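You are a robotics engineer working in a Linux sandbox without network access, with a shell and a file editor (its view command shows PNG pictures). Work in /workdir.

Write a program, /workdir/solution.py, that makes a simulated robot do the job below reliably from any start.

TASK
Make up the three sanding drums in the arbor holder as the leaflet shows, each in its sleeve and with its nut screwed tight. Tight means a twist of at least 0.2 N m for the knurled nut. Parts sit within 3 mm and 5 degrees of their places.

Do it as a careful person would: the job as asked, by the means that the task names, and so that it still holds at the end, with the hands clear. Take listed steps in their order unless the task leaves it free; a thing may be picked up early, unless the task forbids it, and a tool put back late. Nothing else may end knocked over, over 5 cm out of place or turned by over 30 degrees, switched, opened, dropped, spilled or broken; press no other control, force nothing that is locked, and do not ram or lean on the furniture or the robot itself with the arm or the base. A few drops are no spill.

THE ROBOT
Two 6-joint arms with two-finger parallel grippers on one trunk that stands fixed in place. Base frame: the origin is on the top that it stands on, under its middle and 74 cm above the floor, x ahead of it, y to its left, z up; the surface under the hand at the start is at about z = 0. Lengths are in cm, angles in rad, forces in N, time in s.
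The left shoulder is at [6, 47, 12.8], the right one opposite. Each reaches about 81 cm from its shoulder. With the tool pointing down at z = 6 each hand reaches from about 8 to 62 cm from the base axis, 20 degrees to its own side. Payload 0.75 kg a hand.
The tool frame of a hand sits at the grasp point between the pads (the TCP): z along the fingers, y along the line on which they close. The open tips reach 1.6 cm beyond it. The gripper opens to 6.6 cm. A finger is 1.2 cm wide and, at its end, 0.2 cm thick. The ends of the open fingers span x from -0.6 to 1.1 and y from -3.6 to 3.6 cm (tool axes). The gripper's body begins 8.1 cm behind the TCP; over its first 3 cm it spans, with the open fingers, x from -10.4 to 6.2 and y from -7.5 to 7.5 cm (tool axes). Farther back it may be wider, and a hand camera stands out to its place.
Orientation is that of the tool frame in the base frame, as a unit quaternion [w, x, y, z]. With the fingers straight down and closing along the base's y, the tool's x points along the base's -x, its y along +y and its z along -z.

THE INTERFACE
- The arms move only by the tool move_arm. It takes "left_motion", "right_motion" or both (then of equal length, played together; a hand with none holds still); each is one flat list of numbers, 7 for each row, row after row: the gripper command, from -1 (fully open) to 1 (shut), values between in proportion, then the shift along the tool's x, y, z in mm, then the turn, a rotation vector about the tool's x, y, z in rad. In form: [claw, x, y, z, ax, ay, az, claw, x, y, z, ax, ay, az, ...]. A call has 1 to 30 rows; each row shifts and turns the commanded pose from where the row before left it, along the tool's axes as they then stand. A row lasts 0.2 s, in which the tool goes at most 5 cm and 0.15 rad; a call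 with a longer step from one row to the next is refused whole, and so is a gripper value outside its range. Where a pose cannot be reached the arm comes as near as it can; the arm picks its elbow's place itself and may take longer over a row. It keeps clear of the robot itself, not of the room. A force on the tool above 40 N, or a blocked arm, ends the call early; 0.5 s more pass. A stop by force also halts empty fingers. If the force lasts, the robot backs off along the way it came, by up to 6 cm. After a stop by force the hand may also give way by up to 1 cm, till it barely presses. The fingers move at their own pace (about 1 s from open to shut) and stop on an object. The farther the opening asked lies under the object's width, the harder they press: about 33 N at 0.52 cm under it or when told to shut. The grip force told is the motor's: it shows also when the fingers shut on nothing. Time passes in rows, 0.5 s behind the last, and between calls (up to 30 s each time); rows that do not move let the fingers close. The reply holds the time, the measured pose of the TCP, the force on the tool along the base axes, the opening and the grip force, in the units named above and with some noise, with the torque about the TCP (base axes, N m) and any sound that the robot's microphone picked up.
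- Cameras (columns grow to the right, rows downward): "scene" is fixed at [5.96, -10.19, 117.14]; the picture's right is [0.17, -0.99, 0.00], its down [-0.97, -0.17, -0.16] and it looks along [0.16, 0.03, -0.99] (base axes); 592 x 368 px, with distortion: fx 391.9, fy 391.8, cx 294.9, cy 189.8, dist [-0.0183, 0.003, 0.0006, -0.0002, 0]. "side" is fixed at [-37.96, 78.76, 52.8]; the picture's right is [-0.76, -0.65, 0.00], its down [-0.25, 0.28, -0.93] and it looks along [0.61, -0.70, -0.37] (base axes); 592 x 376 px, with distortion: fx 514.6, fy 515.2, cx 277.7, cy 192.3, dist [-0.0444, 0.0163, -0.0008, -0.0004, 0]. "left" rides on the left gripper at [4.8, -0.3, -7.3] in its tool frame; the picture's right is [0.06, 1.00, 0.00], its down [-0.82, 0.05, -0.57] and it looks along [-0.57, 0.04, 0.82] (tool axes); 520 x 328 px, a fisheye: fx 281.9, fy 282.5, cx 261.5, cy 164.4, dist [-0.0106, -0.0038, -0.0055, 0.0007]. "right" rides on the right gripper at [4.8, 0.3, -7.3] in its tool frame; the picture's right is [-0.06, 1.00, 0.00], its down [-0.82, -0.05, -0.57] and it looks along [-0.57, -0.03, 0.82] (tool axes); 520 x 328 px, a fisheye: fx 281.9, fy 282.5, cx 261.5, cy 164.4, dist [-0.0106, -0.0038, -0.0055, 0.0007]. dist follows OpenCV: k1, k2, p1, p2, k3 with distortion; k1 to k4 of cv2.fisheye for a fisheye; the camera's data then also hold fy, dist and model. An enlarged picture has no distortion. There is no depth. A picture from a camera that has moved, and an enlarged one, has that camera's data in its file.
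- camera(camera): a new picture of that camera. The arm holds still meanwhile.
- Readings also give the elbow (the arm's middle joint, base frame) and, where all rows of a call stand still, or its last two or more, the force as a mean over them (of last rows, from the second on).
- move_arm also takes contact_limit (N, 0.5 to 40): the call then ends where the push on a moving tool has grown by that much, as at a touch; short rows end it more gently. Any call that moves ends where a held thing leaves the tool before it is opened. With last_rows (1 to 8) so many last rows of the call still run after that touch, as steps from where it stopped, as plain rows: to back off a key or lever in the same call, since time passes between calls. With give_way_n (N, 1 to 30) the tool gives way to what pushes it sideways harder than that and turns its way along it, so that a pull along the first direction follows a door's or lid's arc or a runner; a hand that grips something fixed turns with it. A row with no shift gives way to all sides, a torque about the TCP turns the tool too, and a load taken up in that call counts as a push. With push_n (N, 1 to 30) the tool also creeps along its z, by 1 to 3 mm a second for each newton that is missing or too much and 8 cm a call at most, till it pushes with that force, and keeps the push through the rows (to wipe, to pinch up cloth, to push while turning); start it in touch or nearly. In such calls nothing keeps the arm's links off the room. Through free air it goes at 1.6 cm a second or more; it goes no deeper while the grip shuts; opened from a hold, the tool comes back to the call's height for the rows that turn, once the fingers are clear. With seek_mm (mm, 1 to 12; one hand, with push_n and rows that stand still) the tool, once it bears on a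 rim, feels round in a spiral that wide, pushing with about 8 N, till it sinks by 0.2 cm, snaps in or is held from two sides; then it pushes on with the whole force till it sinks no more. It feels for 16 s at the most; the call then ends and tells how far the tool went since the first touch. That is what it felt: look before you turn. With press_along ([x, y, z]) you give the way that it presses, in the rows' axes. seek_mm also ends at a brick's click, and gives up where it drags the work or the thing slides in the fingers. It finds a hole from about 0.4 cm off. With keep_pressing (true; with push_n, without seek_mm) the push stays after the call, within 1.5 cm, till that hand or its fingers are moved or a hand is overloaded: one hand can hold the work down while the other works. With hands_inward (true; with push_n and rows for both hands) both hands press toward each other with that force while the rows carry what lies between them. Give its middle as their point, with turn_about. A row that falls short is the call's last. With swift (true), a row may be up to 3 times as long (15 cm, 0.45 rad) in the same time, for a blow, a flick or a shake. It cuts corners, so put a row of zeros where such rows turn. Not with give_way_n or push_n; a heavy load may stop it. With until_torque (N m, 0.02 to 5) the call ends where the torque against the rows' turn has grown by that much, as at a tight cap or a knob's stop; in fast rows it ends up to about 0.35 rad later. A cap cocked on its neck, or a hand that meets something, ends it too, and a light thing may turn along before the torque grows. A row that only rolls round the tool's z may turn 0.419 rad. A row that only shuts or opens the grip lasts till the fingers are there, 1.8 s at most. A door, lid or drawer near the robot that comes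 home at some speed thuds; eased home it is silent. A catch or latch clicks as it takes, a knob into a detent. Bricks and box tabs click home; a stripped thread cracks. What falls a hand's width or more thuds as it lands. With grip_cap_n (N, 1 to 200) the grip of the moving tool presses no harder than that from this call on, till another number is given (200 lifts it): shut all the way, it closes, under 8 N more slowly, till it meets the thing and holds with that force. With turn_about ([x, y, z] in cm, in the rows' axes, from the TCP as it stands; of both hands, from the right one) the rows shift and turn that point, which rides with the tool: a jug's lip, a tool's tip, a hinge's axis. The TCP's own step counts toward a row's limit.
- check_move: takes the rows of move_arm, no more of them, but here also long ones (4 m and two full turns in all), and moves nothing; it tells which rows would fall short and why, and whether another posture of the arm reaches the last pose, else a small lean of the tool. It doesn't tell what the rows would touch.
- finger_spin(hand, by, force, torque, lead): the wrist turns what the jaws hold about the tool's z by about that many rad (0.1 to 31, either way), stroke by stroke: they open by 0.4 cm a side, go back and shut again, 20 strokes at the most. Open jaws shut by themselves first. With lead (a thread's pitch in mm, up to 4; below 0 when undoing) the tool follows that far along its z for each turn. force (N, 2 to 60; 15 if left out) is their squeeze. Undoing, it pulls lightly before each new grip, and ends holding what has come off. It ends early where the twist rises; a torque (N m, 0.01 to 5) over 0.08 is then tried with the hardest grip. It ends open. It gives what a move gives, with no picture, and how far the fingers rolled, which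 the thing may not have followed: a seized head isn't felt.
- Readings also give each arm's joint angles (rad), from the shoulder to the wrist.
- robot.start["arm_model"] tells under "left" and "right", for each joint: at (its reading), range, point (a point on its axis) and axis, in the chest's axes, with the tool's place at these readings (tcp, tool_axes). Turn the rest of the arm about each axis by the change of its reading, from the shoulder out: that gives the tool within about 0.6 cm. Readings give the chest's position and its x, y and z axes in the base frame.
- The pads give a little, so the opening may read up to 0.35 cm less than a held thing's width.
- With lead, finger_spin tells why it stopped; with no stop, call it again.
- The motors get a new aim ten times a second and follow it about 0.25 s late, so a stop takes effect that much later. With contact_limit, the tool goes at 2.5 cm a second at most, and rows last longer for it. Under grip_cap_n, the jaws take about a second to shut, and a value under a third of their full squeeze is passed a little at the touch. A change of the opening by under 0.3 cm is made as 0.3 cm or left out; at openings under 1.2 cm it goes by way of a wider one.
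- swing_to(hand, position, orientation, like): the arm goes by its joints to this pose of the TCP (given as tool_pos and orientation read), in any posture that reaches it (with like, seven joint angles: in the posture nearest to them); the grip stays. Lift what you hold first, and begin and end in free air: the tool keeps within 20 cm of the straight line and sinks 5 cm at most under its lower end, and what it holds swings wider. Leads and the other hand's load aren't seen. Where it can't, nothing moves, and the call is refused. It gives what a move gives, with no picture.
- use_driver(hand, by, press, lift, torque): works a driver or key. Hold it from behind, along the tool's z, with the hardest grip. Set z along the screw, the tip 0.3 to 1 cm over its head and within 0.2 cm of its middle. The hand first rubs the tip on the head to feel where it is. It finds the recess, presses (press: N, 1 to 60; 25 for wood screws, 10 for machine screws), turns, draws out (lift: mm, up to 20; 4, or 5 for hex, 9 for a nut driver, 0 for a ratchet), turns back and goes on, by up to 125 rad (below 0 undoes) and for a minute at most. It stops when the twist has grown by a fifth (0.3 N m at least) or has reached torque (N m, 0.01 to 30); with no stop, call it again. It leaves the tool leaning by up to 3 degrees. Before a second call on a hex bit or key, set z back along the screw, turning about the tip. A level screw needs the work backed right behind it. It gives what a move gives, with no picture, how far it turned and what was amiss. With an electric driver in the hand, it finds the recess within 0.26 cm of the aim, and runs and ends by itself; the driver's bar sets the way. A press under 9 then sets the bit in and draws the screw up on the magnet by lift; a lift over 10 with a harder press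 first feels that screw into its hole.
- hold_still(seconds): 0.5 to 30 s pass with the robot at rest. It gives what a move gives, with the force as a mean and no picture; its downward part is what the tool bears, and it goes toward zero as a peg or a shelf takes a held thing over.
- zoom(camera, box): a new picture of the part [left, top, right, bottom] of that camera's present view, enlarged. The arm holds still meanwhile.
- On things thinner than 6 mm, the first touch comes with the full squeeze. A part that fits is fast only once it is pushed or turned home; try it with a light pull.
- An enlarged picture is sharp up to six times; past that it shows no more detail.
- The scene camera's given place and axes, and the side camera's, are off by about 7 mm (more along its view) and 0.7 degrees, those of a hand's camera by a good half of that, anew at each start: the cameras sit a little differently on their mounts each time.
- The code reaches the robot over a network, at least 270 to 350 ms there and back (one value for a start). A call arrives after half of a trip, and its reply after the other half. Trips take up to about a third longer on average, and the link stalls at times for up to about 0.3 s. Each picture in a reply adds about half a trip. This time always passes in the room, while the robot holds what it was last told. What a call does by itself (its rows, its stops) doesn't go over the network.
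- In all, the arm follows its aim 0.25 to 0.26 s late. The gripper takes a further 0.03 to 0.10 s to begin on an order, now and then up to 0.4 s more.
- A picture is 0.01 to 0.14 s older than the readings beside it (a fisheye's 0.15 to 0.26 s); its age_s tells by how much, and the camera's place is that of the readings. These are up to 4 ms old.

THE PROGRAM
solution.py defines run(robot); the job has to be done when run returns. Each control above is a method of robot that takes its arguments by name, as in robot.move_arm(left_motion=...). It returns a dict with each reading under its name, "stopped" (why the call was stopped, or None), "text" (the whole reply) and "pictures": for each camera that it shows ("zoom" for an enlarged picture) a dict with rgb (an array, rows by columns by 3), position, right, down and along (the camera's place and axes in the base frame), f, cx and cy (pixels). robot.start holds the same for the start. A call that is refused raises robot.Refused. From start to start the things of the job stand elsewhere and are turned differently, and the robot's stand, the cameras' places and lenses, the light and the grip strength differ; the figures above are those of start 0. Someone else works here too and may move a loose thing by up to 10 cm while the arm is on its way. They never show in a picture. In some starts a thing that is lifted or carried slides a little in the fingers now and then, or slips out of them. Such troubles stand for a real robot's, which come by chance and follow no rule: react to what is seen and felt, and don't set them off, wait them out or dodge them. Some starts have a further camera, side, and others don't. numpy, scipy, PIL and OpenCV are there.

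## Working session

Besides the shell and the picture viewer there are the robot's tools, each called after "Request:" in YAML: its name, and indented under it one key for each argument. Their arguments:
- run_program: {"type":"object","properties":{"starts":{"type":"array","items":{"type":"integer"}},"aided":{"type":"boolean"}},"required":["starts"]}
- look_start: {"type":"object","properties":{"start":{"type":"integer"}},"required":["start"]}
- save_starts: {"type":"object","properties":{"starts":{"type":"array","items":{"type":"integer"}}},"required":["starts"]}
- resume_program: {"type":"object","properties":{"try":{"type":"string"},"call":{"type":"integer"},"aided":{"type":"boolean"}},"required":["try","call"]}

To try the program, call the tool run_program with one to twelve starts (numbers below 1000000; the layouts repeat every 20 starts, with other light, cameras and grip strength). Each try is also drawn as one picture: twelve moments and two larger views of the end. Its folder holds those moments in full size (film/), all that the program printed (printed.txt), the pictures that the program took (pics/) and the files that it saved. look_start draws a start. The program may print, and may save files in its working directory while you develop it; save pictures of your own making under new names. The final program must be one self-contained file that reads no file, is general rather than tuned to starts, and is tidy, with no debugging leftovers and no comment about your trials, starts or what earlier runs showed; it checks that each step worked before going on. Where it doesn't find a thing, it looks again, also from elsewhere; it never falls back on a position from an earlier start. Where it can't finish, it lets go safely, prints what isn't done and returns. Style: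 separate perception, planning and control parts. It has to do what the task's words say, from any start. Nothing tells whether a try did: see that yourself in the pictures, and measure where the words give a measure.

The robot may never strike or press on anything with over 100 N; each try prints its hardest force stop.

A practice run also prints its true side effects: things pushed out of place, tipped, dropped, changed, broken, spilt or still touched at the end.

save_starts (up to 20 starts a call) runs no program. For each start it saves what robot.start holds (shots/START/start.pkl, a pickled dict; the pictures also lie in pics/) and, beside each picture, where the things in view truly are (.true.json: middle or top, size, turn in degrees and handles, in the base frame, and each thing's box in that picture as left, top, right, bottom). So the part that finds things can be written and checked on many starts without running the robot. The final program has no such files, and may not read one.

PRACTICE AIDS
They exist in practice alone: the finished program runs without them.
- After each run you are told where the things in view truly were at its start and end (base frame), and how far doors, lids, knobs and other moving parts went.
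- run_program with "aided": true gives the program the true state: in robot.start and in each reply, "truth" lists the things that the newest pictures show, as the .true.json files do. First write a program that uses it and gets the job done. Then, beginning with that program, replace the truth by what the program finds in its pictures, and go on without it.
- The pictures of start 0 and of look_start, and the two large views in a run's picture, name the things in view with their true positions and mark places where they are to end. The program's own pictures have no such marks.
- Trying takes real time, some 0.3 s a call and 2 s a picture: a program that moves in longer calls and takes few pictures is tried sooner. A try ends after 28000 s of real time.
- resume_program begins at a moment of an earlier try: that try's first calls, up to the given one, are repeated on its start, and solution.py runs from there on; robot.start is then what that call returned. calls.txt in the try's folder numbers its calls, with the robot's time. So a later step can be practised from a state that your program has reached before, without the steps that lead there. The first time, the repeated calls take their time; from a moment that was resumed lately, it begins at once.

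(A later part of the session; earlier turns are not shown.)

```bash
cd /workdir; sed -n 521,1150p solution.py
```

```text
# ======================================================================================
# Perception: pictures and the fitting of shapes to them
# ======================================================================================

class Picture:
    """A picture with its lens; 'given' is the camera's pose as told, 'pose' the best known one."""

    def __init__(self, shot):
        self.colours = cv2.GaussianBlur(np.asarray(shot['rgb'], np.float32), (0, 0), 0.7)
        axes = np.array([shot['right'], shot['down'], shot['along']], float).T
        self.given = self.pose = Pose(shot['position'], Rotation.from_matrix(axes).as_matrix())
        self.focal = np.array([shot['f'], shot.get('fy', shot['f'])], float)
        self.centre = np.array([shot['cx'], shot['cy']], float)
        self.size = np.array(self.colours.shape[1::-1])
        self.fisheye = shot.get('model') == 'fisheye'
        self.dist = shot.get('dist')
        self.screens, self.grains = [], {}
        colours = self.colours[::4, ::4].reshape(-1, 3)
        self.table = np.median(colours[warmth(colours) < np.percentile(warmth(colours), 6) + 0.06], axis=0)

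    def tint(self, colours):
        """How much warmer colours are than the table, which is the bluest thing in view."""
        return warmth(colours) - warmth(self.table)

    def project(self, points):
        local = self.pose.inner(points)
        x, y, z = local[..., 0], local[..., 1], local[..., 2]
        if self.fisheye:
            radius = np.hypot(x, y) + 1e-9
            angle = np.minimum(np.arctan2(radius, z), 1.5)
            gain = angle * np.polyval([*self.dist[::-1], 1], angle ** 2) / radius
            x, y = x * gain, y * gain
        else:
            x, y = x / np.maximum(z, 1e-3), y / np.maximum(z, 1e-3)
            if self.dist is not None:
                k1, k2, p1, p2, k3 = self.dist
                r2 = np.minimum(x * x + y * y, 2.0)
                gain = 1 + r2 * (k1 + r2 * (k2 + r2 * k3))
                x, y = (x * gain + 2 * p1 * x * y + p2 * (r2 + 2 * x * x),
                        y * gain + 2 * p2 * x * y + p1 * (r2 + 2 * y * y))
        return np.stack([x, y], axis=-1) * self.focal + self.centre

    def scale_at(self, point):
        """Pixels per cm at a point."""
        return self.focal[0] / np.linalg.norm(point - self.pose.p, axis=-1)

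    def holds(self, pixels, margin=0):
        return np.all((pixels >= margin) & (pixels <= self.size - 1 - margin), axis=-1)

    def sees(self, points, ignored=None):
        """Which points are in the picture and not behind a known thing."""
        seen = self.holds(self.project(points), 3)
        for shape, pose in self.screens:
            if shape is not ignored:
                seen &= ~shape.hides(pose.inner(self.pose.p), pose.inner(points), 0.12)
        return seen

    def grain(self, sigma, faint):
        """The directions of the picture's edges, blurred by sigma pixels."""
        if (sigma, faint) not in self.grains:
            self.grains[sigma, faint] = cv2.GaussianBlur(edge_directions(self.colours, faint), (0, 0), sigma)
        return self.grains[sigma, faint]

    def box_round(self, points, margin):
        """The part of the picture that holds the points, for an enlargement."""
        pixels = self.project(points)
        low = np.clip(pixels.min(0) - margin, 0, self.size - 21)
        high = np.clip(pixels.max(0) + margin, low + 20, self.size)
        return [float(v) for v in (*low, *high)]


def sample(image, pixels):
    """The image's values at a two-dimensional array of pixel places."""
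    chunks = [cv2.remap(image, np.ascontiguousarray(pixels[k:k + 30000], np.float32), None,
                        cv2.INTER_LINEAR, borderMode=cv2.BORDER_REPLICATE)
              for k in range(0, len(pixels), 30000)]
    return np.concatenate(chunks)


def edge_directions(colours, faint):
    """At each pixel a vector at twice the angle of the edge's normal, about 1 long unless it is faint."""
    shades = np.log(colours + 25)
    dx, dy = (cv2.Sobel(shades, cv2.CV_32F, *order) for order in ((1, 0), (0, 1)))
    tensor = np.dstack([(dx * dx - dy * dy).sum(-1), (2 * dx * dy).sum(-1)])
    return tensor / (np.linalg.norm(tensor, axis=-1, keepdims=True) + faint)


def warmth(colours):
    """How much redder than blue colours are."""
    return (colours[..., 0] - colours[..., 2]) / (colours[..., 0] + colours[..., 2] + 10)


def edge_normals(picture, pose, outline):
    """Where the outline's points show, and the outward normals of its edges there."""
    pixels = picture.project(pose.outer(outline.points))
    along = picture.project(pose.outer(outline.points + outline.along * 0.01)) - pixels
    normals = unit(np.c_[-along[:, 1], along[:, 0]])
    out = picture.project(pose.outer(outline.points + outline.outward * 0.01)) - pixels
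    return pixels, normals * np.where(np.sum(normals * out, axis=1) < 0, -1, 1)[:, None]


def match_edges(picture, pose, outline, reach):
    """Finds, within reach (pixels) of each outline point, the edge that answers to its cue."""
    pixels, normals = edge_normals(picture, pose, outline)
    offsets = span(reach + 4, 0.5)
    places = pixels[:, None] + offsets[:, None] * normals[:, None]
    along = np.c_[-normals[:, 1], normals[:, 0]][:, None]
    profile = sum(sample(picture.colours, places + k * along) for k in (-1, 0, 1)) / 3
    inside, outside = profile[:, :-12], profile[:, 12:]
    step = profile[:, 8:-4] - profile[:, 4:-8]
    offsets, places = offsets[6:-6], places[:, 6:-6]
    cue = outline.cue[:, None]
    brighter = step.mean(-1)
    strength = np.select([cue == ANY_EDGE, cue == WOOD_EDGE],
                         [np.linalg.norm(step, axis=-1) / math.sqrt(3), -brighter], brighter)
    fitting = np.select(
        [cue == WOOD_EDGE, cue == HOLE_EDGE],
        [(picture.tint(inside) > 0.17) & (picture.tint(outside) < 0.1) & (warmth(inside) > warmth(outside) + 0.13),
         inside.mean(-1) < 0.6 * outside.mean(-1)], True)
    before, here, after = strength[:, :-2], strength[:, 1:-1], strength[:, 2:]
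    level = (inside.mean(-1) + outside.mean(-1))[:, 1:-1] / 2
    peak = ((here >= before) & (here > after) & (here > 2.0 + 0.025 * level) & fitting[:, 1:-1]
            & picture.holds(places[:, 1:-1], 3))
    merit = np.where(peak, np.sqrt(np.abs(here)) / (1 + (offsets[1:-1] / reach) ** 2), 0)
    rows, best = np.arange(len(pixels)), merit.argmax(axis=1)
    a, b, c = before[rows, best], here[rows, best], after[rows, best]
    offset = offsets[1:-1][best] + 0.25 * np.clip((a - c) / (a - 2 * b + c - 1e-6), -1, 1)
    return pixels + normals * offset[:, None], normals, peak[rows, best]


@dataclass
class Fit:
    """A fitted pose, what the pictures alone tell about it, and how well they bear it out."""
    pose: Pose
    information: np.ndarray
    gradient: np.ndarray
    expected: int
    found: int

    @property
    def support(self):
        return self.found / max(self.expected, 1)


def visible_outline(picture, shape, pose):
    outline = shape.outline(pose.inner(picture.pose.p))
    return outline[picture.sees(pose.outer(outline.points), CORES.get(shape))]


def share_in_sight(picture, shape, pose):
    return len(visible_outline(picture, shape, pose).cue) / len(shape.outline(pose.inner(picture.pose.p)).cue)


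def certainty(picture, shape, fit, least):
    """A fit's support, taken as smaller where less than this share of the shape is in sight."""
    return fit.found / max(fit.expected, least * len(shape.outline(fit.pose.inner(picture.pose.p)).cue), 1)


def fit_shape(pictures, shape, start, spread, reaches, prior=None):
    """Fits a shape's pose to the edges in the pictures.

    spread: how far the pose may be from the prior (six sigmas along the shape's axes, or a
    covariance); reaches: how far (cm) edges are looked for, round by round.
    """
    spread = np.asarray(spread, float)
    stiffness = np.linalg.inv(spread if spread.ndim == 2 else np.diag(spread ** 2))
    prior, pose = prior or start, start
    fit = Fit(pose, np.zeros((6, 6)), np.zeros(6), 0, 0)
    for reach in reaches:
        matches, expected = [], 0
        for picture in pictures:
            outline = visible_outline(picture, shape, pose)
            if len(outline.cue):
                scale = np.median(picture.scale_at(pose.outer(outline.points)))
                width = max(2.0, reach * scale)
                edges, normals, found = match_edges(picture, pose, outline, width)
                matches.append((picture, outline.points[found], edges[found], normals[found], width))
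                expected += len(found)
        if sum(len(m[1]) for m in matches) < 8:
            return Fit(pose, np.zeros((6, 6)), np.zeros(6), expected, 0)
        widths = np.concatenate([np.full(len(m[1]), m[4]) for m in matches])

        def misses(at):
            return np.concatenate([np.sum((pic.project(at.outer(points)) - edges) * normals, axis=1)
                                   for pic, points, edges, normals, _ in matches])

        for _ in range(4):
            miss = misses(pose)
            slope = np.stack([misses(pose.nudged(k * 1e-4)) - miss for k in np.eye(6)], 1) * 1e4
            weight = 1 / (1 + (miss / (0.25 * widths)) ** 2) / (0.35 * widths) ** 2
            information, gradient = slope.T @ (slope * weight[:, None]), slope.T @ (miss * weight)
            step = np.linalg.solve(information + stiffness, stiffness @ pose.step_to(prior) - gradient)
            pose = pose.nudged(step)
        close = np.abs(miss + slope @ step) < np.maximum(1.0, 0.4 * widths)
        fit = Fit(pose, information, gradient + information @ step, expected, int(close.sum()))
    return fit


def edge_scores(picture, shape, pose, steps, blur, faint=0.15, count=150):
    """How well the shape's edges lie on the picture's, for each nudge of the pose."""
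    outline = visible_outline(picture, shape, pose)
    if len(outline.cue) < 10:
        return np.zeros(len(steps))
    outline = outline[::max(1, len(outline.cue) // count)]
    _, normals = edge_normals(picture, pose, outline)
    sigma = max(0.6, blur * np.median(picture.scale_at(pose.outer(outline.points))))
    tensor = picture.grain(round(sigma, 1), faint)
    doubled = np.c_[normals[:, 0] ** 2 - normals[:, 1] ** 2, 2 * normals[:, 0] * normals[:, 1]]
    pixels = picture.project(pose.outer(nudge_points(outline.points, steps)))
    return np.mean(np.sum(sample(tensor, pixels) * doubled, axis=-1) * picture.holds(pixels), axis=1)


def nudge_points(points, steps):
    """The points as they lie after each of the nudges."""
    turns = Rotation.from_rotvec(steps[:, 3:]).as_matrix()
    return points @ turns.transpose(0, 2, 1) + steps[:, None, :3]


def nudge_grid(x=(0,), y=(0,), z=(0,), about_x=(0,), about_y=(0,), about_z=(0,)):
    return np.stack(np.meshgrid(x, y, z, about_x, about_y, about_z), axis=-1).reshape(-1, 6).astype(float)


def best_fit(picture, shape, guess, steps, blur, spread, tries=3):
    """Fits the shape at a guess and at the most promising of its nudges, and gives the best fit."""
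    scores, starts = edge_scores(picture, shape, guess, steps, blur), [guess]
    ends = nudge_points(np.array([UP * 0, UP * shape.height]), steps)
    for _ in range(tries):
        best = int(scores.argmax())
        starts.append(guess.nudged(steps[best]))
        scores[np.linalg.norm(ends - ends[best], axis=-1).max(axis=1) < 2.5 * blur] = -1
    reaches = np.maximum((2 * blur, blur, 0.05, 0.03), shape.roughness)
    return max((fit_shape([picture], shape, start, spread, reaches, guess) for start in starts),
               key=lambda fit: fit.found)


def locate_standing(picture, shape, guess, reach, height_doubt=0.15, lean_doubt=0.004):
    """Fits a part that stands upright within reach of a guess."""
    step = max(0.06, reach / 20)
    steps = nudge_grid(x=span(reach, step), y=span(reach, step))
    return best_fit(picture, shape, guess, steps, step,
                    (reach, reach, height_doubt, lean_doubt, lean_doubt, 1e-4))


def locate_in_berth(picture, shape, berth):
    """Fits a part that is in its berth, or part of the way in."""
    steps = nudge_grid(x=span(0.3, 0.1), y=span(0.3, 0.1), z=np.arange(-0.8, berth.depth, 0.1))
    return best_fit(picture, shape, berth.pose, steps, 0.06, (0.15, 0.15, 2.0, 0.02, 0.02, 1e-4), 5)


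def all_ways_up(shape, step=0.17):
    """Poses of a shape at all tilts and headings, each resting on z = 0 with its middle over the origin."""
    for tilt in np.linspace(0, math.pi, 2 * round(math.pi / 2 / step) + 1):
        count = max(1, round(2 * math.pi * math.sin(tilt) / step))
        yield from (flat_pose(0, 0, 0, 2 * math.pi * k / count) @ shape.resting(tilt) for k in range(count))


def shift_scores(pictures, shape, pose, shifts, blur):
    """How well the shape's edges lie on those of all pictures, for each shift of the pose."""
    steps = shifts @ np.kron(np.eye(2), pose.R)
    scores = sum(edge_scores(picture, shape, pose, steps, blur, count=40) for picture in pictures)
    return scores.max(), pose.nudged(steps[scores.argmax()])


def refine_loose(pictures, shape, guess):
    """The (merit, certainty, pose) of a part that is fitted to several pictures."""
    reaches = np.maximum((0.4, 0.25, 0.15, 0.1, 0.1), shape.roughness)
    pose = fit_shape(pictures, shape, guess, (0.5, 0.5, 0.5, 0.15, 0.15, 1e-4), reaches).pose
    fits = [fit_shape([picture], shape, pose, (0.04, 0.04, 0.04, 0.01, 0.01, 1e-4),
                      np.maximum((0.1, 0.05), shape.roughness)) for picture in pictures]
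    sureness = np.mean([certainty(picture, shape, fit, 0.6) for picture, fit in zip(pictures, fits)])
    return sum(fit.found - 0.2 * (fit.expected - fit.found) for fit in fits), sureness, pose


def locate_loose(pictures, shape, place, levels):
    """The (certainty, pose) of a part that rests anyhow near a place, at about one of these heights."""
    shifts = nudge_grid(x=span(2.7, 0.3), y=span(2.7, 0.3), z=span(0.8, 0.4))
    guesses = sorted((shift_scores(pictures, shape, stance.shifted((*place[:2], height)), shifts, 0.2)
                      for stance in all_ways_up(shape) for height in levels), key=lambda guess: -guess[0])
    starts, taken = [], Counter()
    for rank, (_, guess) in enumerate(guesses):
        taken[round(guess.tilt, 1)] += 1
        if rank < 20 or taken[round(guess.tilt, 1)] <= 2:
            starts.append(guess)
    best = max((refine_loose(pictures, shape, start) for start in starts), key=lambda found: found[0])
    end_for_end = Pose(UP * shape.height, rot_x(math.pi))
    _, sureness, pose = max(best, refine_loose(pictures, shape, best[2] @ end_for_end), key=lambda found: found[0])
    if shape in SLEEVES.values() and pose.tilt > math.pi / 2:
        pose = pose @ end_for_end
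    if math.sin(pose.tilt) < 0.16:
        pose = Pose(pose.outer(shape.middle), rot_x(math.pi * round(pose.tilt / math.pi))) @ Pose(-shape.middle)
    return sureness, pose


def locate_fallen(picture, shape, pose, reach):
< truncated lines 297-342 >
...===================================================================

class Linkage:
    """The kinematics of one arm as its motors read it, with six joint angles."""

    MOVING = [0, 1, 3, 4, 5, 6]
    FLANGE = np.array([[0.0, 0, 1], [0, 1, 0], [-1, 0, 0]])

    def __init__(self, start, side):
        model = start['arm_model'][side]
        points, axes = np.array(model['point']), np.array(model['axis'])
        at = np.array(model['at'])[self.MOVING]
        mirror = np.sign(axes[0, 2])
        self.signs = np.array([mirror, 1, 1, mirror, 1, mirror])
        self.limits = np.sort(np.array(model['range'])[self.MOVING] * self.signs[:, None], axis=1)
        self.shoulder = points[1] + np.array(start['chest position'])
        self.upper_arm = (points[3] - points[1]) @ (rot_z(at[0] * mirror) @ rot_y(at[1]))
        self.forearm = np.linalg.norm(points[5] - points[3])
        self.hand = np.linalg.norm(np.array(model['tcp']) - points[5])
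        self.upper_length = np.linalg.norm(self.upper_arm)
        self.crank = math.atan2(self.upper_arm[0], self.upper_arm[2])

    def elbow(self, q):
        return self.shoulder + rot_z(q[0]) @ rot_y(q[1]) @ self.upper_arm

    def tool(self, q):
        forearm = rot_z(q[0]) @ rot_y(q[1] + q[2] - math.pi / 2)
        axes = forearm @ rot_x(q[3]) @ rot_y(q[4]) @ rot_x(q[5]) @ self.FLANGE
        return Pose(self.elbow(q) + forearm[:, 0] * self.forearm + axes[:, 2] * self.hand, axes)

    def joints(self, tool):
        """The elbow-up joint angles of a tool pose, or None out of reach."""
        wrist = tool.p - tool.R[:, 2] * self.hand - self.shoulder
        out, far, upper = math.hypot(wrist[0], wrist[1]), np.linalg.norm(wrist), self.upper_length
        if not 5 < far < upper + self.forearm:
            return None
        lean = (math.atan2(out, wrist[2])
                - math.acos((upper ** 2 + far ** 2 - self.forearm ** 2) / (2 * upper * far)))
        waist, lift = math.atan2(wrist[1], wrist[0]), lean - self.crank
        bend = math.atan2(out - upper * math.sin(lean), wrist[2] - upper * math.cos(lean)) - lift
        m = (rot_z(waist) @ rot_y(lift + bend - math.pi / 2)).T @ tool.R @ self.FLANGE.T
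        return np.array([waist, lift, bend, math.atan2(m[1, 0], -m[2, 0]),
                         math.acos(min(1.0, max(-1.0, m[0, 0]))), math.atan2(m[0, 1], m[0, 2])])

    def jacobian(self, q, point=(0, 0, 0)):
        """How a point that rides with the tool moves with each joint."""
        here = self.tool(q).outer(point)
        return np.array([self.tool(q + k * 1e-5).outer(point) - here for k in np.eye(6)]).T * 1e5

    def read(self, angles, position):
        """Joint angles from a reading, sharpened by the more finely read tool position."""
        q = np.array(angles)[self.MOVING] * self.signs
        slope = self.jacobian(q)
        return q + slope.T @ np.linalg.solve(slope @ slope.T + 150 * np.eye(3),
                                             np.array(position) - self.tool(q).p)


class Calibration:
    """The true poses of a tool and its camera, from the joint readings.

    The unknowns are the pose of the arm's foot, the joints' zero errors, the sag of the links
    and the seat of the camera.  They are fitted to all views of the holder so far.
    """

    FOOT, ZEROS, SEAT, SAG = slice(0, 6), slice(6, 12), slice(12, 18), slice(18, 21)
    SPREAD = np.r_[2.0, 2.0, 0.5, 0.005, 0.005, 0.03, 0.001, 0.02, 0.02, 0.06, 0.06, 0.06,
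                   0.5, 0.5, 0.5, 0.008, 0.008, 0.008, 0.01, 0.01, 0.01]
    SCATTER = np.diag(np.r_[[0.012] * 3, [0.0005] * 3] ** 2)

    def __init__(self, linkage, mount):
        self.linkage, self.mount = linkage, mount
        self.values = np.zeros(len(self.SPREAD))
        self.covariance = np.diag(self.SPREAD ** 2)
        self.views = []

    def joint_errors(self, q, values):
        upper, fore = math.sin(q[1] + self.linkage.crank), math.sin(q[1] + q[2])
        hand = math.sin(q[1] + q[2] + q[4])
        sag = values[self.SAG]
        return values[self.ZEROS] + [0, sag[0] * (upper - 0.5), sag[1] * (fore - 1), 0, sag[2] * hand, 0]

    def foot(self, values):
        shoulder = Pose(self.linkage.shoulder)
        return shoulder.nudged(values[self.FOOT]) @ shoulder.inverse()

    def tool(self, q, values=None):
        values = self.values if values is None else values
        return self.foot(values) @ self.linkage.tool(q + self.joint_errors(q, values))

    def seat(self, values=None):
        """The camera's pose in the tool frame."""
        return self.mount.nudged((self.values if values is None else values)[self.SEAT])

    def camera(self, q, values=None):
        return self.tool(q, values) @ self.seat(values)

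    def joints(self, tool):
        """The readings at which the tool truly has this pose, or None out of reach."""
        true = self.linkage.joints(self.foot(self.values).inverse() @ tool)
        if true is None:
            return None
        return true - self.joint_errors(true - self.values[self.ZEROS], self.values)

    def joints_of(self, picture, read):
        """The joints at which a picture was taken; those that were read, where the picture can't tell."""
        q = self.linkage.joints(picture.given @ self.mount.inverse())
        return read if q is None else q

    def spread_of(self, q, thing):
        """The covariance of where a thing that stands at a known pose seems to be."""
        seen = self.camera(q).inverse() @ thing
        slope = np.array([thing.step_to(self.camera(q, self.values + k * 1e-5) @ seen)
                          for k in np.eye(len(self.values))]).T * 1e5
        return slope @ self.covariance @ slope.T

    def add_view(self, q, holder, fit):
        """Takes in a fit of the holder, made with the camera's pose as known so far."""
        information = fit.information + 0.01 * np.eye(6)
        seen = self.camera(q).inverse() @ fit.pose
        lever = self.lever(seen)
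        covariance = np.linalg.inv(information) + lever @ self.SCATTER @ lever.T
        variances, directions = np.linalg.eigh(covariance)
        whiten = (directions / np.sqrt(np.maximum(variances, 1e-9))).T
        self.views.append((q, seen, holder, whiten, np.linalg.solve(information, fit.gradient)))
        self.refit()

    @staticmethod
    def lever(seen):
        """How a nudge of the camera shows as a nudge of a thing that it sees."""
        return np.array([seen.step_to(Pose().nudged(k * 1e-5) @ seen) for k in np.eye(6)]).T * 1e5

    def misses(self, values):
        each = [whiten @ (seen.step_to(self.camera(q, values).inverse() @ holder) + offset)
                for q, seen, holder, whiten, offset in self.views]
        return np.concatenate([*each, values / self.SPREAD])

    def refit(self):
        result = least_squares(self.misses, self.values, x_scale=self.SPREAD, loss='soft_l1',
                               f_scale=3.0, max_nfev=5)
        self.values = result.x
        self.covariance = np.linalg.inv(result.jac.T @ result.jac + np.diag(0.1 / self.SPREAD ** 2))


# ======================================================================================
# Perception: what stands on the table
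# ======================================================================================

WORK_LOW, WORK_HIGH = np.array([-10.0, -58.0]), np.array([70.0, 58.0])


def ground_grid(low, high, step, height):
    """Points of a level plane; rows run along x and columns along y."""
    xs, ys = (np.arange(a, b, step) for a, b in zip(low, high))
    return np.stack(np.meshgrid(xs, ys, [height], indexing='ij'), axis=-1)[:, :, 0]


def seen_ground(picture, height):
    """Points of the work area that lie in a picture."""
    points = ground_grid(WORK_LOW, WORK_HIGH, 1.0, height).reshape(-1, 3)
    return points[picture.holds(picture.project(points))]


def tile_boxes(picture, width=50.0, overlap=9.0):
    """Overlapping parts of a picture, each about so many cm wide, that cover the work area."""
    pixels = picture.project(seen_ground(picture, 2.0))
    scale = picture.focal[0] / picture.pose.p[2]
    size, lap = width * scale * picture.size / picture.size[0], overlap * scale
    corners = itertools.product(*(np.linspace(a, b - side, math.ceil((b - a - lap) / (side - lap)))
                                  for a, b, side in zip(pixels.min(0), pixels.max(0), size)))
    return [[float(v) for v in (*corner, *(corner + size))] for corner in corners
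            if np.any(np.all(np.abs(pixels - corner - size / 2) < size / 2 - lap, axis=1))]


def find_patch(picture, mask, height, half, sides):
    """The score and pose of the level rectangle that the mask fills best, but not beyond these sides."""
    step, gap, band = 0.25, 2, 6
    rows, columns = (int(round(h / step)) for h in half)
    boxes = {'inside': (-rows, rows, -columns, columns),
             'near': (-rows - gap - band, -rows - gap, -columns, columns),
             'far': (rows + gap, rows + gap + band, -columns, columns),
             'right': (-rows, rows, -columns - gap - band, -columns - gap),
             'left': (-rows, rows, columns + gap, columns + gap + band)}
    edge_x, edge_y = rows + gap + band, columns + gap + band
    grid, best = ground_grid(WORK_LOW + (15, 0), WORK_HIGH, step, height), (-1.0, None)
    for yaw in span(0.45, 0.025):
        points = flat_pose(0, 0, 0, yaw).outer(grid)
        pixels = picture.project(points)
        sums = cv2.integral(sample(mask.astype(np.float32), pixels) * picture.holds(pixels))

        def corner(x, y):
            return sums[edge_x + x:sums.shape[0] - edge_x + x, edge_y + y:sums.shape[1] - edge_y + y]

        means = {name: (corner(x1, y1) - corner(x0, y1) - corner(x1, y0) + corner(x0, y0)) / (x1 - x0) / (y1 - y0)
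                 for name, (x0, x1, y0, y1) in boxes.items()}
        beyond = np.array([means[side] for side in sides])
        scores = means['inside'] - (beyond.max(0) + beyond.mean(0)) / 2
        x, y = np.unravel_index(scores.argmax(), scores.shape)
        if scores[x, y] > best[0]:
            best = scores[x, y], flat_pose(*points[x + edge_x, y + edge_y, :2] - step / 2, 0.0, yaw)
    return best


def find_furniture(picture):
    """Rough poses of the holder, the rack and the leaflet; None for what does not show."""
    tint, light = picture.tint(picture.colours), picture.colours.sum(-1) / picture.table.sum()
    wood, paper = (tint > 0.2) & (light > 0.9), (tint > 0.06) & (light > 1.25)
    width = int(2.6 * picture.focal[0] / picture.pose.p[2]) | 1
    closed = cv2.morphologyEx(np.uint8(wood), cv2.MORPH_CLOSE, np.ones((width, width)))
    poses = []
    for block, mask in ((HOLDER, wood), (RACK, closed)):
        score, pose = find_patch(picture, mask, block.high[2] - 0.5, (block.high - block.low)[:2] / 2,
                                 ('near', 'far', 'left', 'right'))
        poses.append(pose @ Pose(-(block.high + block.low) * (0.5, 0.5, 0)) if score > 0.45 else None)
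    score, pose = find_patch(picture, paper, 0.0, (1.0, LEAFLET.high[1]), ('near', 'left', 'right'))
    return poses + [pose @ Pose((-1.3, 0, 0), rot_y(LEAFLET_LEAN)) if score > 0.45 else None]


def locate_block(picture, block, guess, height_doubt):
    """Fits a block that stands on the table."""
    return fit_shape([picture], block, guess, (1, 1, height_doubt, 1e-4, 1e-4, 0.05), (1.2, 0.7, 0.4, 0.2, 0.12))


def ring_kernels(radius, step):
    """Filters that answer to a circle's edge in a field of doubled edge directions."""
    x, y = np.meshgrid(*[span(radius + 2 * step, step)] * 2)
    weight = np.exp(-0.5 * ((np.hypot(x, y) - radius) / (0.6 * step)) ** 2)
    angle = 2 * np.arctan2(y, x)
    return [(weight * part(angle) / weight.sum()).astype(np.float32) for part in (np.cos, np.sin)]


def ring_peaks(picture, shapes, step=0.1):
    """(shape, foot) wherever the rings on top of one of the shapes seem to show."""
    peaks = []
    for height in {shape.height for shape in shapes}:
        ground = seen_ground(picture, height)[:, :2]
        if len(ground) < 20:
            continue
        grid = ground_grid(ground.min(0) - 1, ground.max(0) + 1, step, height)
        pixels = picture.project(grid)
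        grain = edge_directions(sample(picture.colours, pixels), 0.15) * picture.holds(pixels)[..., None]
        for shape in shapes:
            if shape.height == height:
                radii = [radius for z, radius in shape.rings if z > height - 0.35]
                scores = sum(cv2.filter2D(np.float32(grain[..., k]), -1, kernel) for radius in radii
                             for k, kernel in enumerate(ring_kernels(radius, step))) / len(radii)
                tops = np.argwhere((scores > 0.25) & (scores >= cv2.dilate(scores, np.ones((15, 15)))))
                tops = sorted(map(tuple, tops), key=lambda top: -scores[top])[:6]
                peaks += [(shape, grid[top] - UP * height) for top in tops]
    return peaks


def colours_agree(picture, part):
    """Whether a standing part has the colours of its kind on top, and the table round it."""
    def circle(radius, height=part.shape.height):
        pixels = picture.project(part.pose.outer(ring_edge(radius, height, 0.2).points))
        return sample(picture.colours, pixels[:, None])[:, 0]

    def shade(radius):
        return np.median(circle(radius).sum(-1)) / picture.table.sum()

    def tint(radius):
        return np.median(picture.tint(circle(radius)))

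    if np.mean(picture.tint(circle(part.shape.radius + 0.8, 0.0)) < 0.07) < 0.25:
        return False
    rim = max(tint(radius) for radius in part.shape.radius - np.arange(0.1, 0.45, 0.1))
    if part.kind == 'drum':
        return rim < 0.25 and tint(0.8) > 0.05 and shade(0.2) < 0.7 * shade(0.8) and shade(0.8) < 1.0
    if part.kind == 'nut':
        return tint(0.8) > 0.4 and shade(0.8) > 0.55 and shade(0.2) < 0.85 * shade(0.8)
    return rim > 0.25 and shade(part.shape.bore - 0.3) < shade(part.shape.bore + 0.1)


def shows_its_colour(picture, part, pose):
    """Whether an upright part has its own colour on top, which tells it from the set that it goes on."""
    if part.kind == 'arbor' or pose.tilt > 0.3:
        return True
    radius, low, high = {'drum': (part.shape.radius - 0.65, -1.0, 0.22), 'sleeve': (part.shape.radius - 0.1, 0.22, 2.0),
                         'nut': (0.8, 0.38, 2.0)}[part.kind]
    points = pose.outer(ring_edge(radius, part.shape.height, 0.1).points)
    pixels = picture.project(points[picture.sees(points, CORES.get(part.shape))])
    return len(pixels) > 4 and low < np.percentile(picture.tint(sample(picture.colours, pixels[:, None])), 25) < high


def standing_sightings(picture, bench):
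    """(certainty, shape, pose) of missing parts that seem to stand upright on the table."""
    sightings, kinds = [], {part.shape: part for part in bench.missing() if part.kind != 'arbor'}
    for shape, foot in ring_peaks(picture, list(kinds)):
        if bench.clearance(foot + UP * 0.7) > shape.radius - 0.6 and colours_agree(
```

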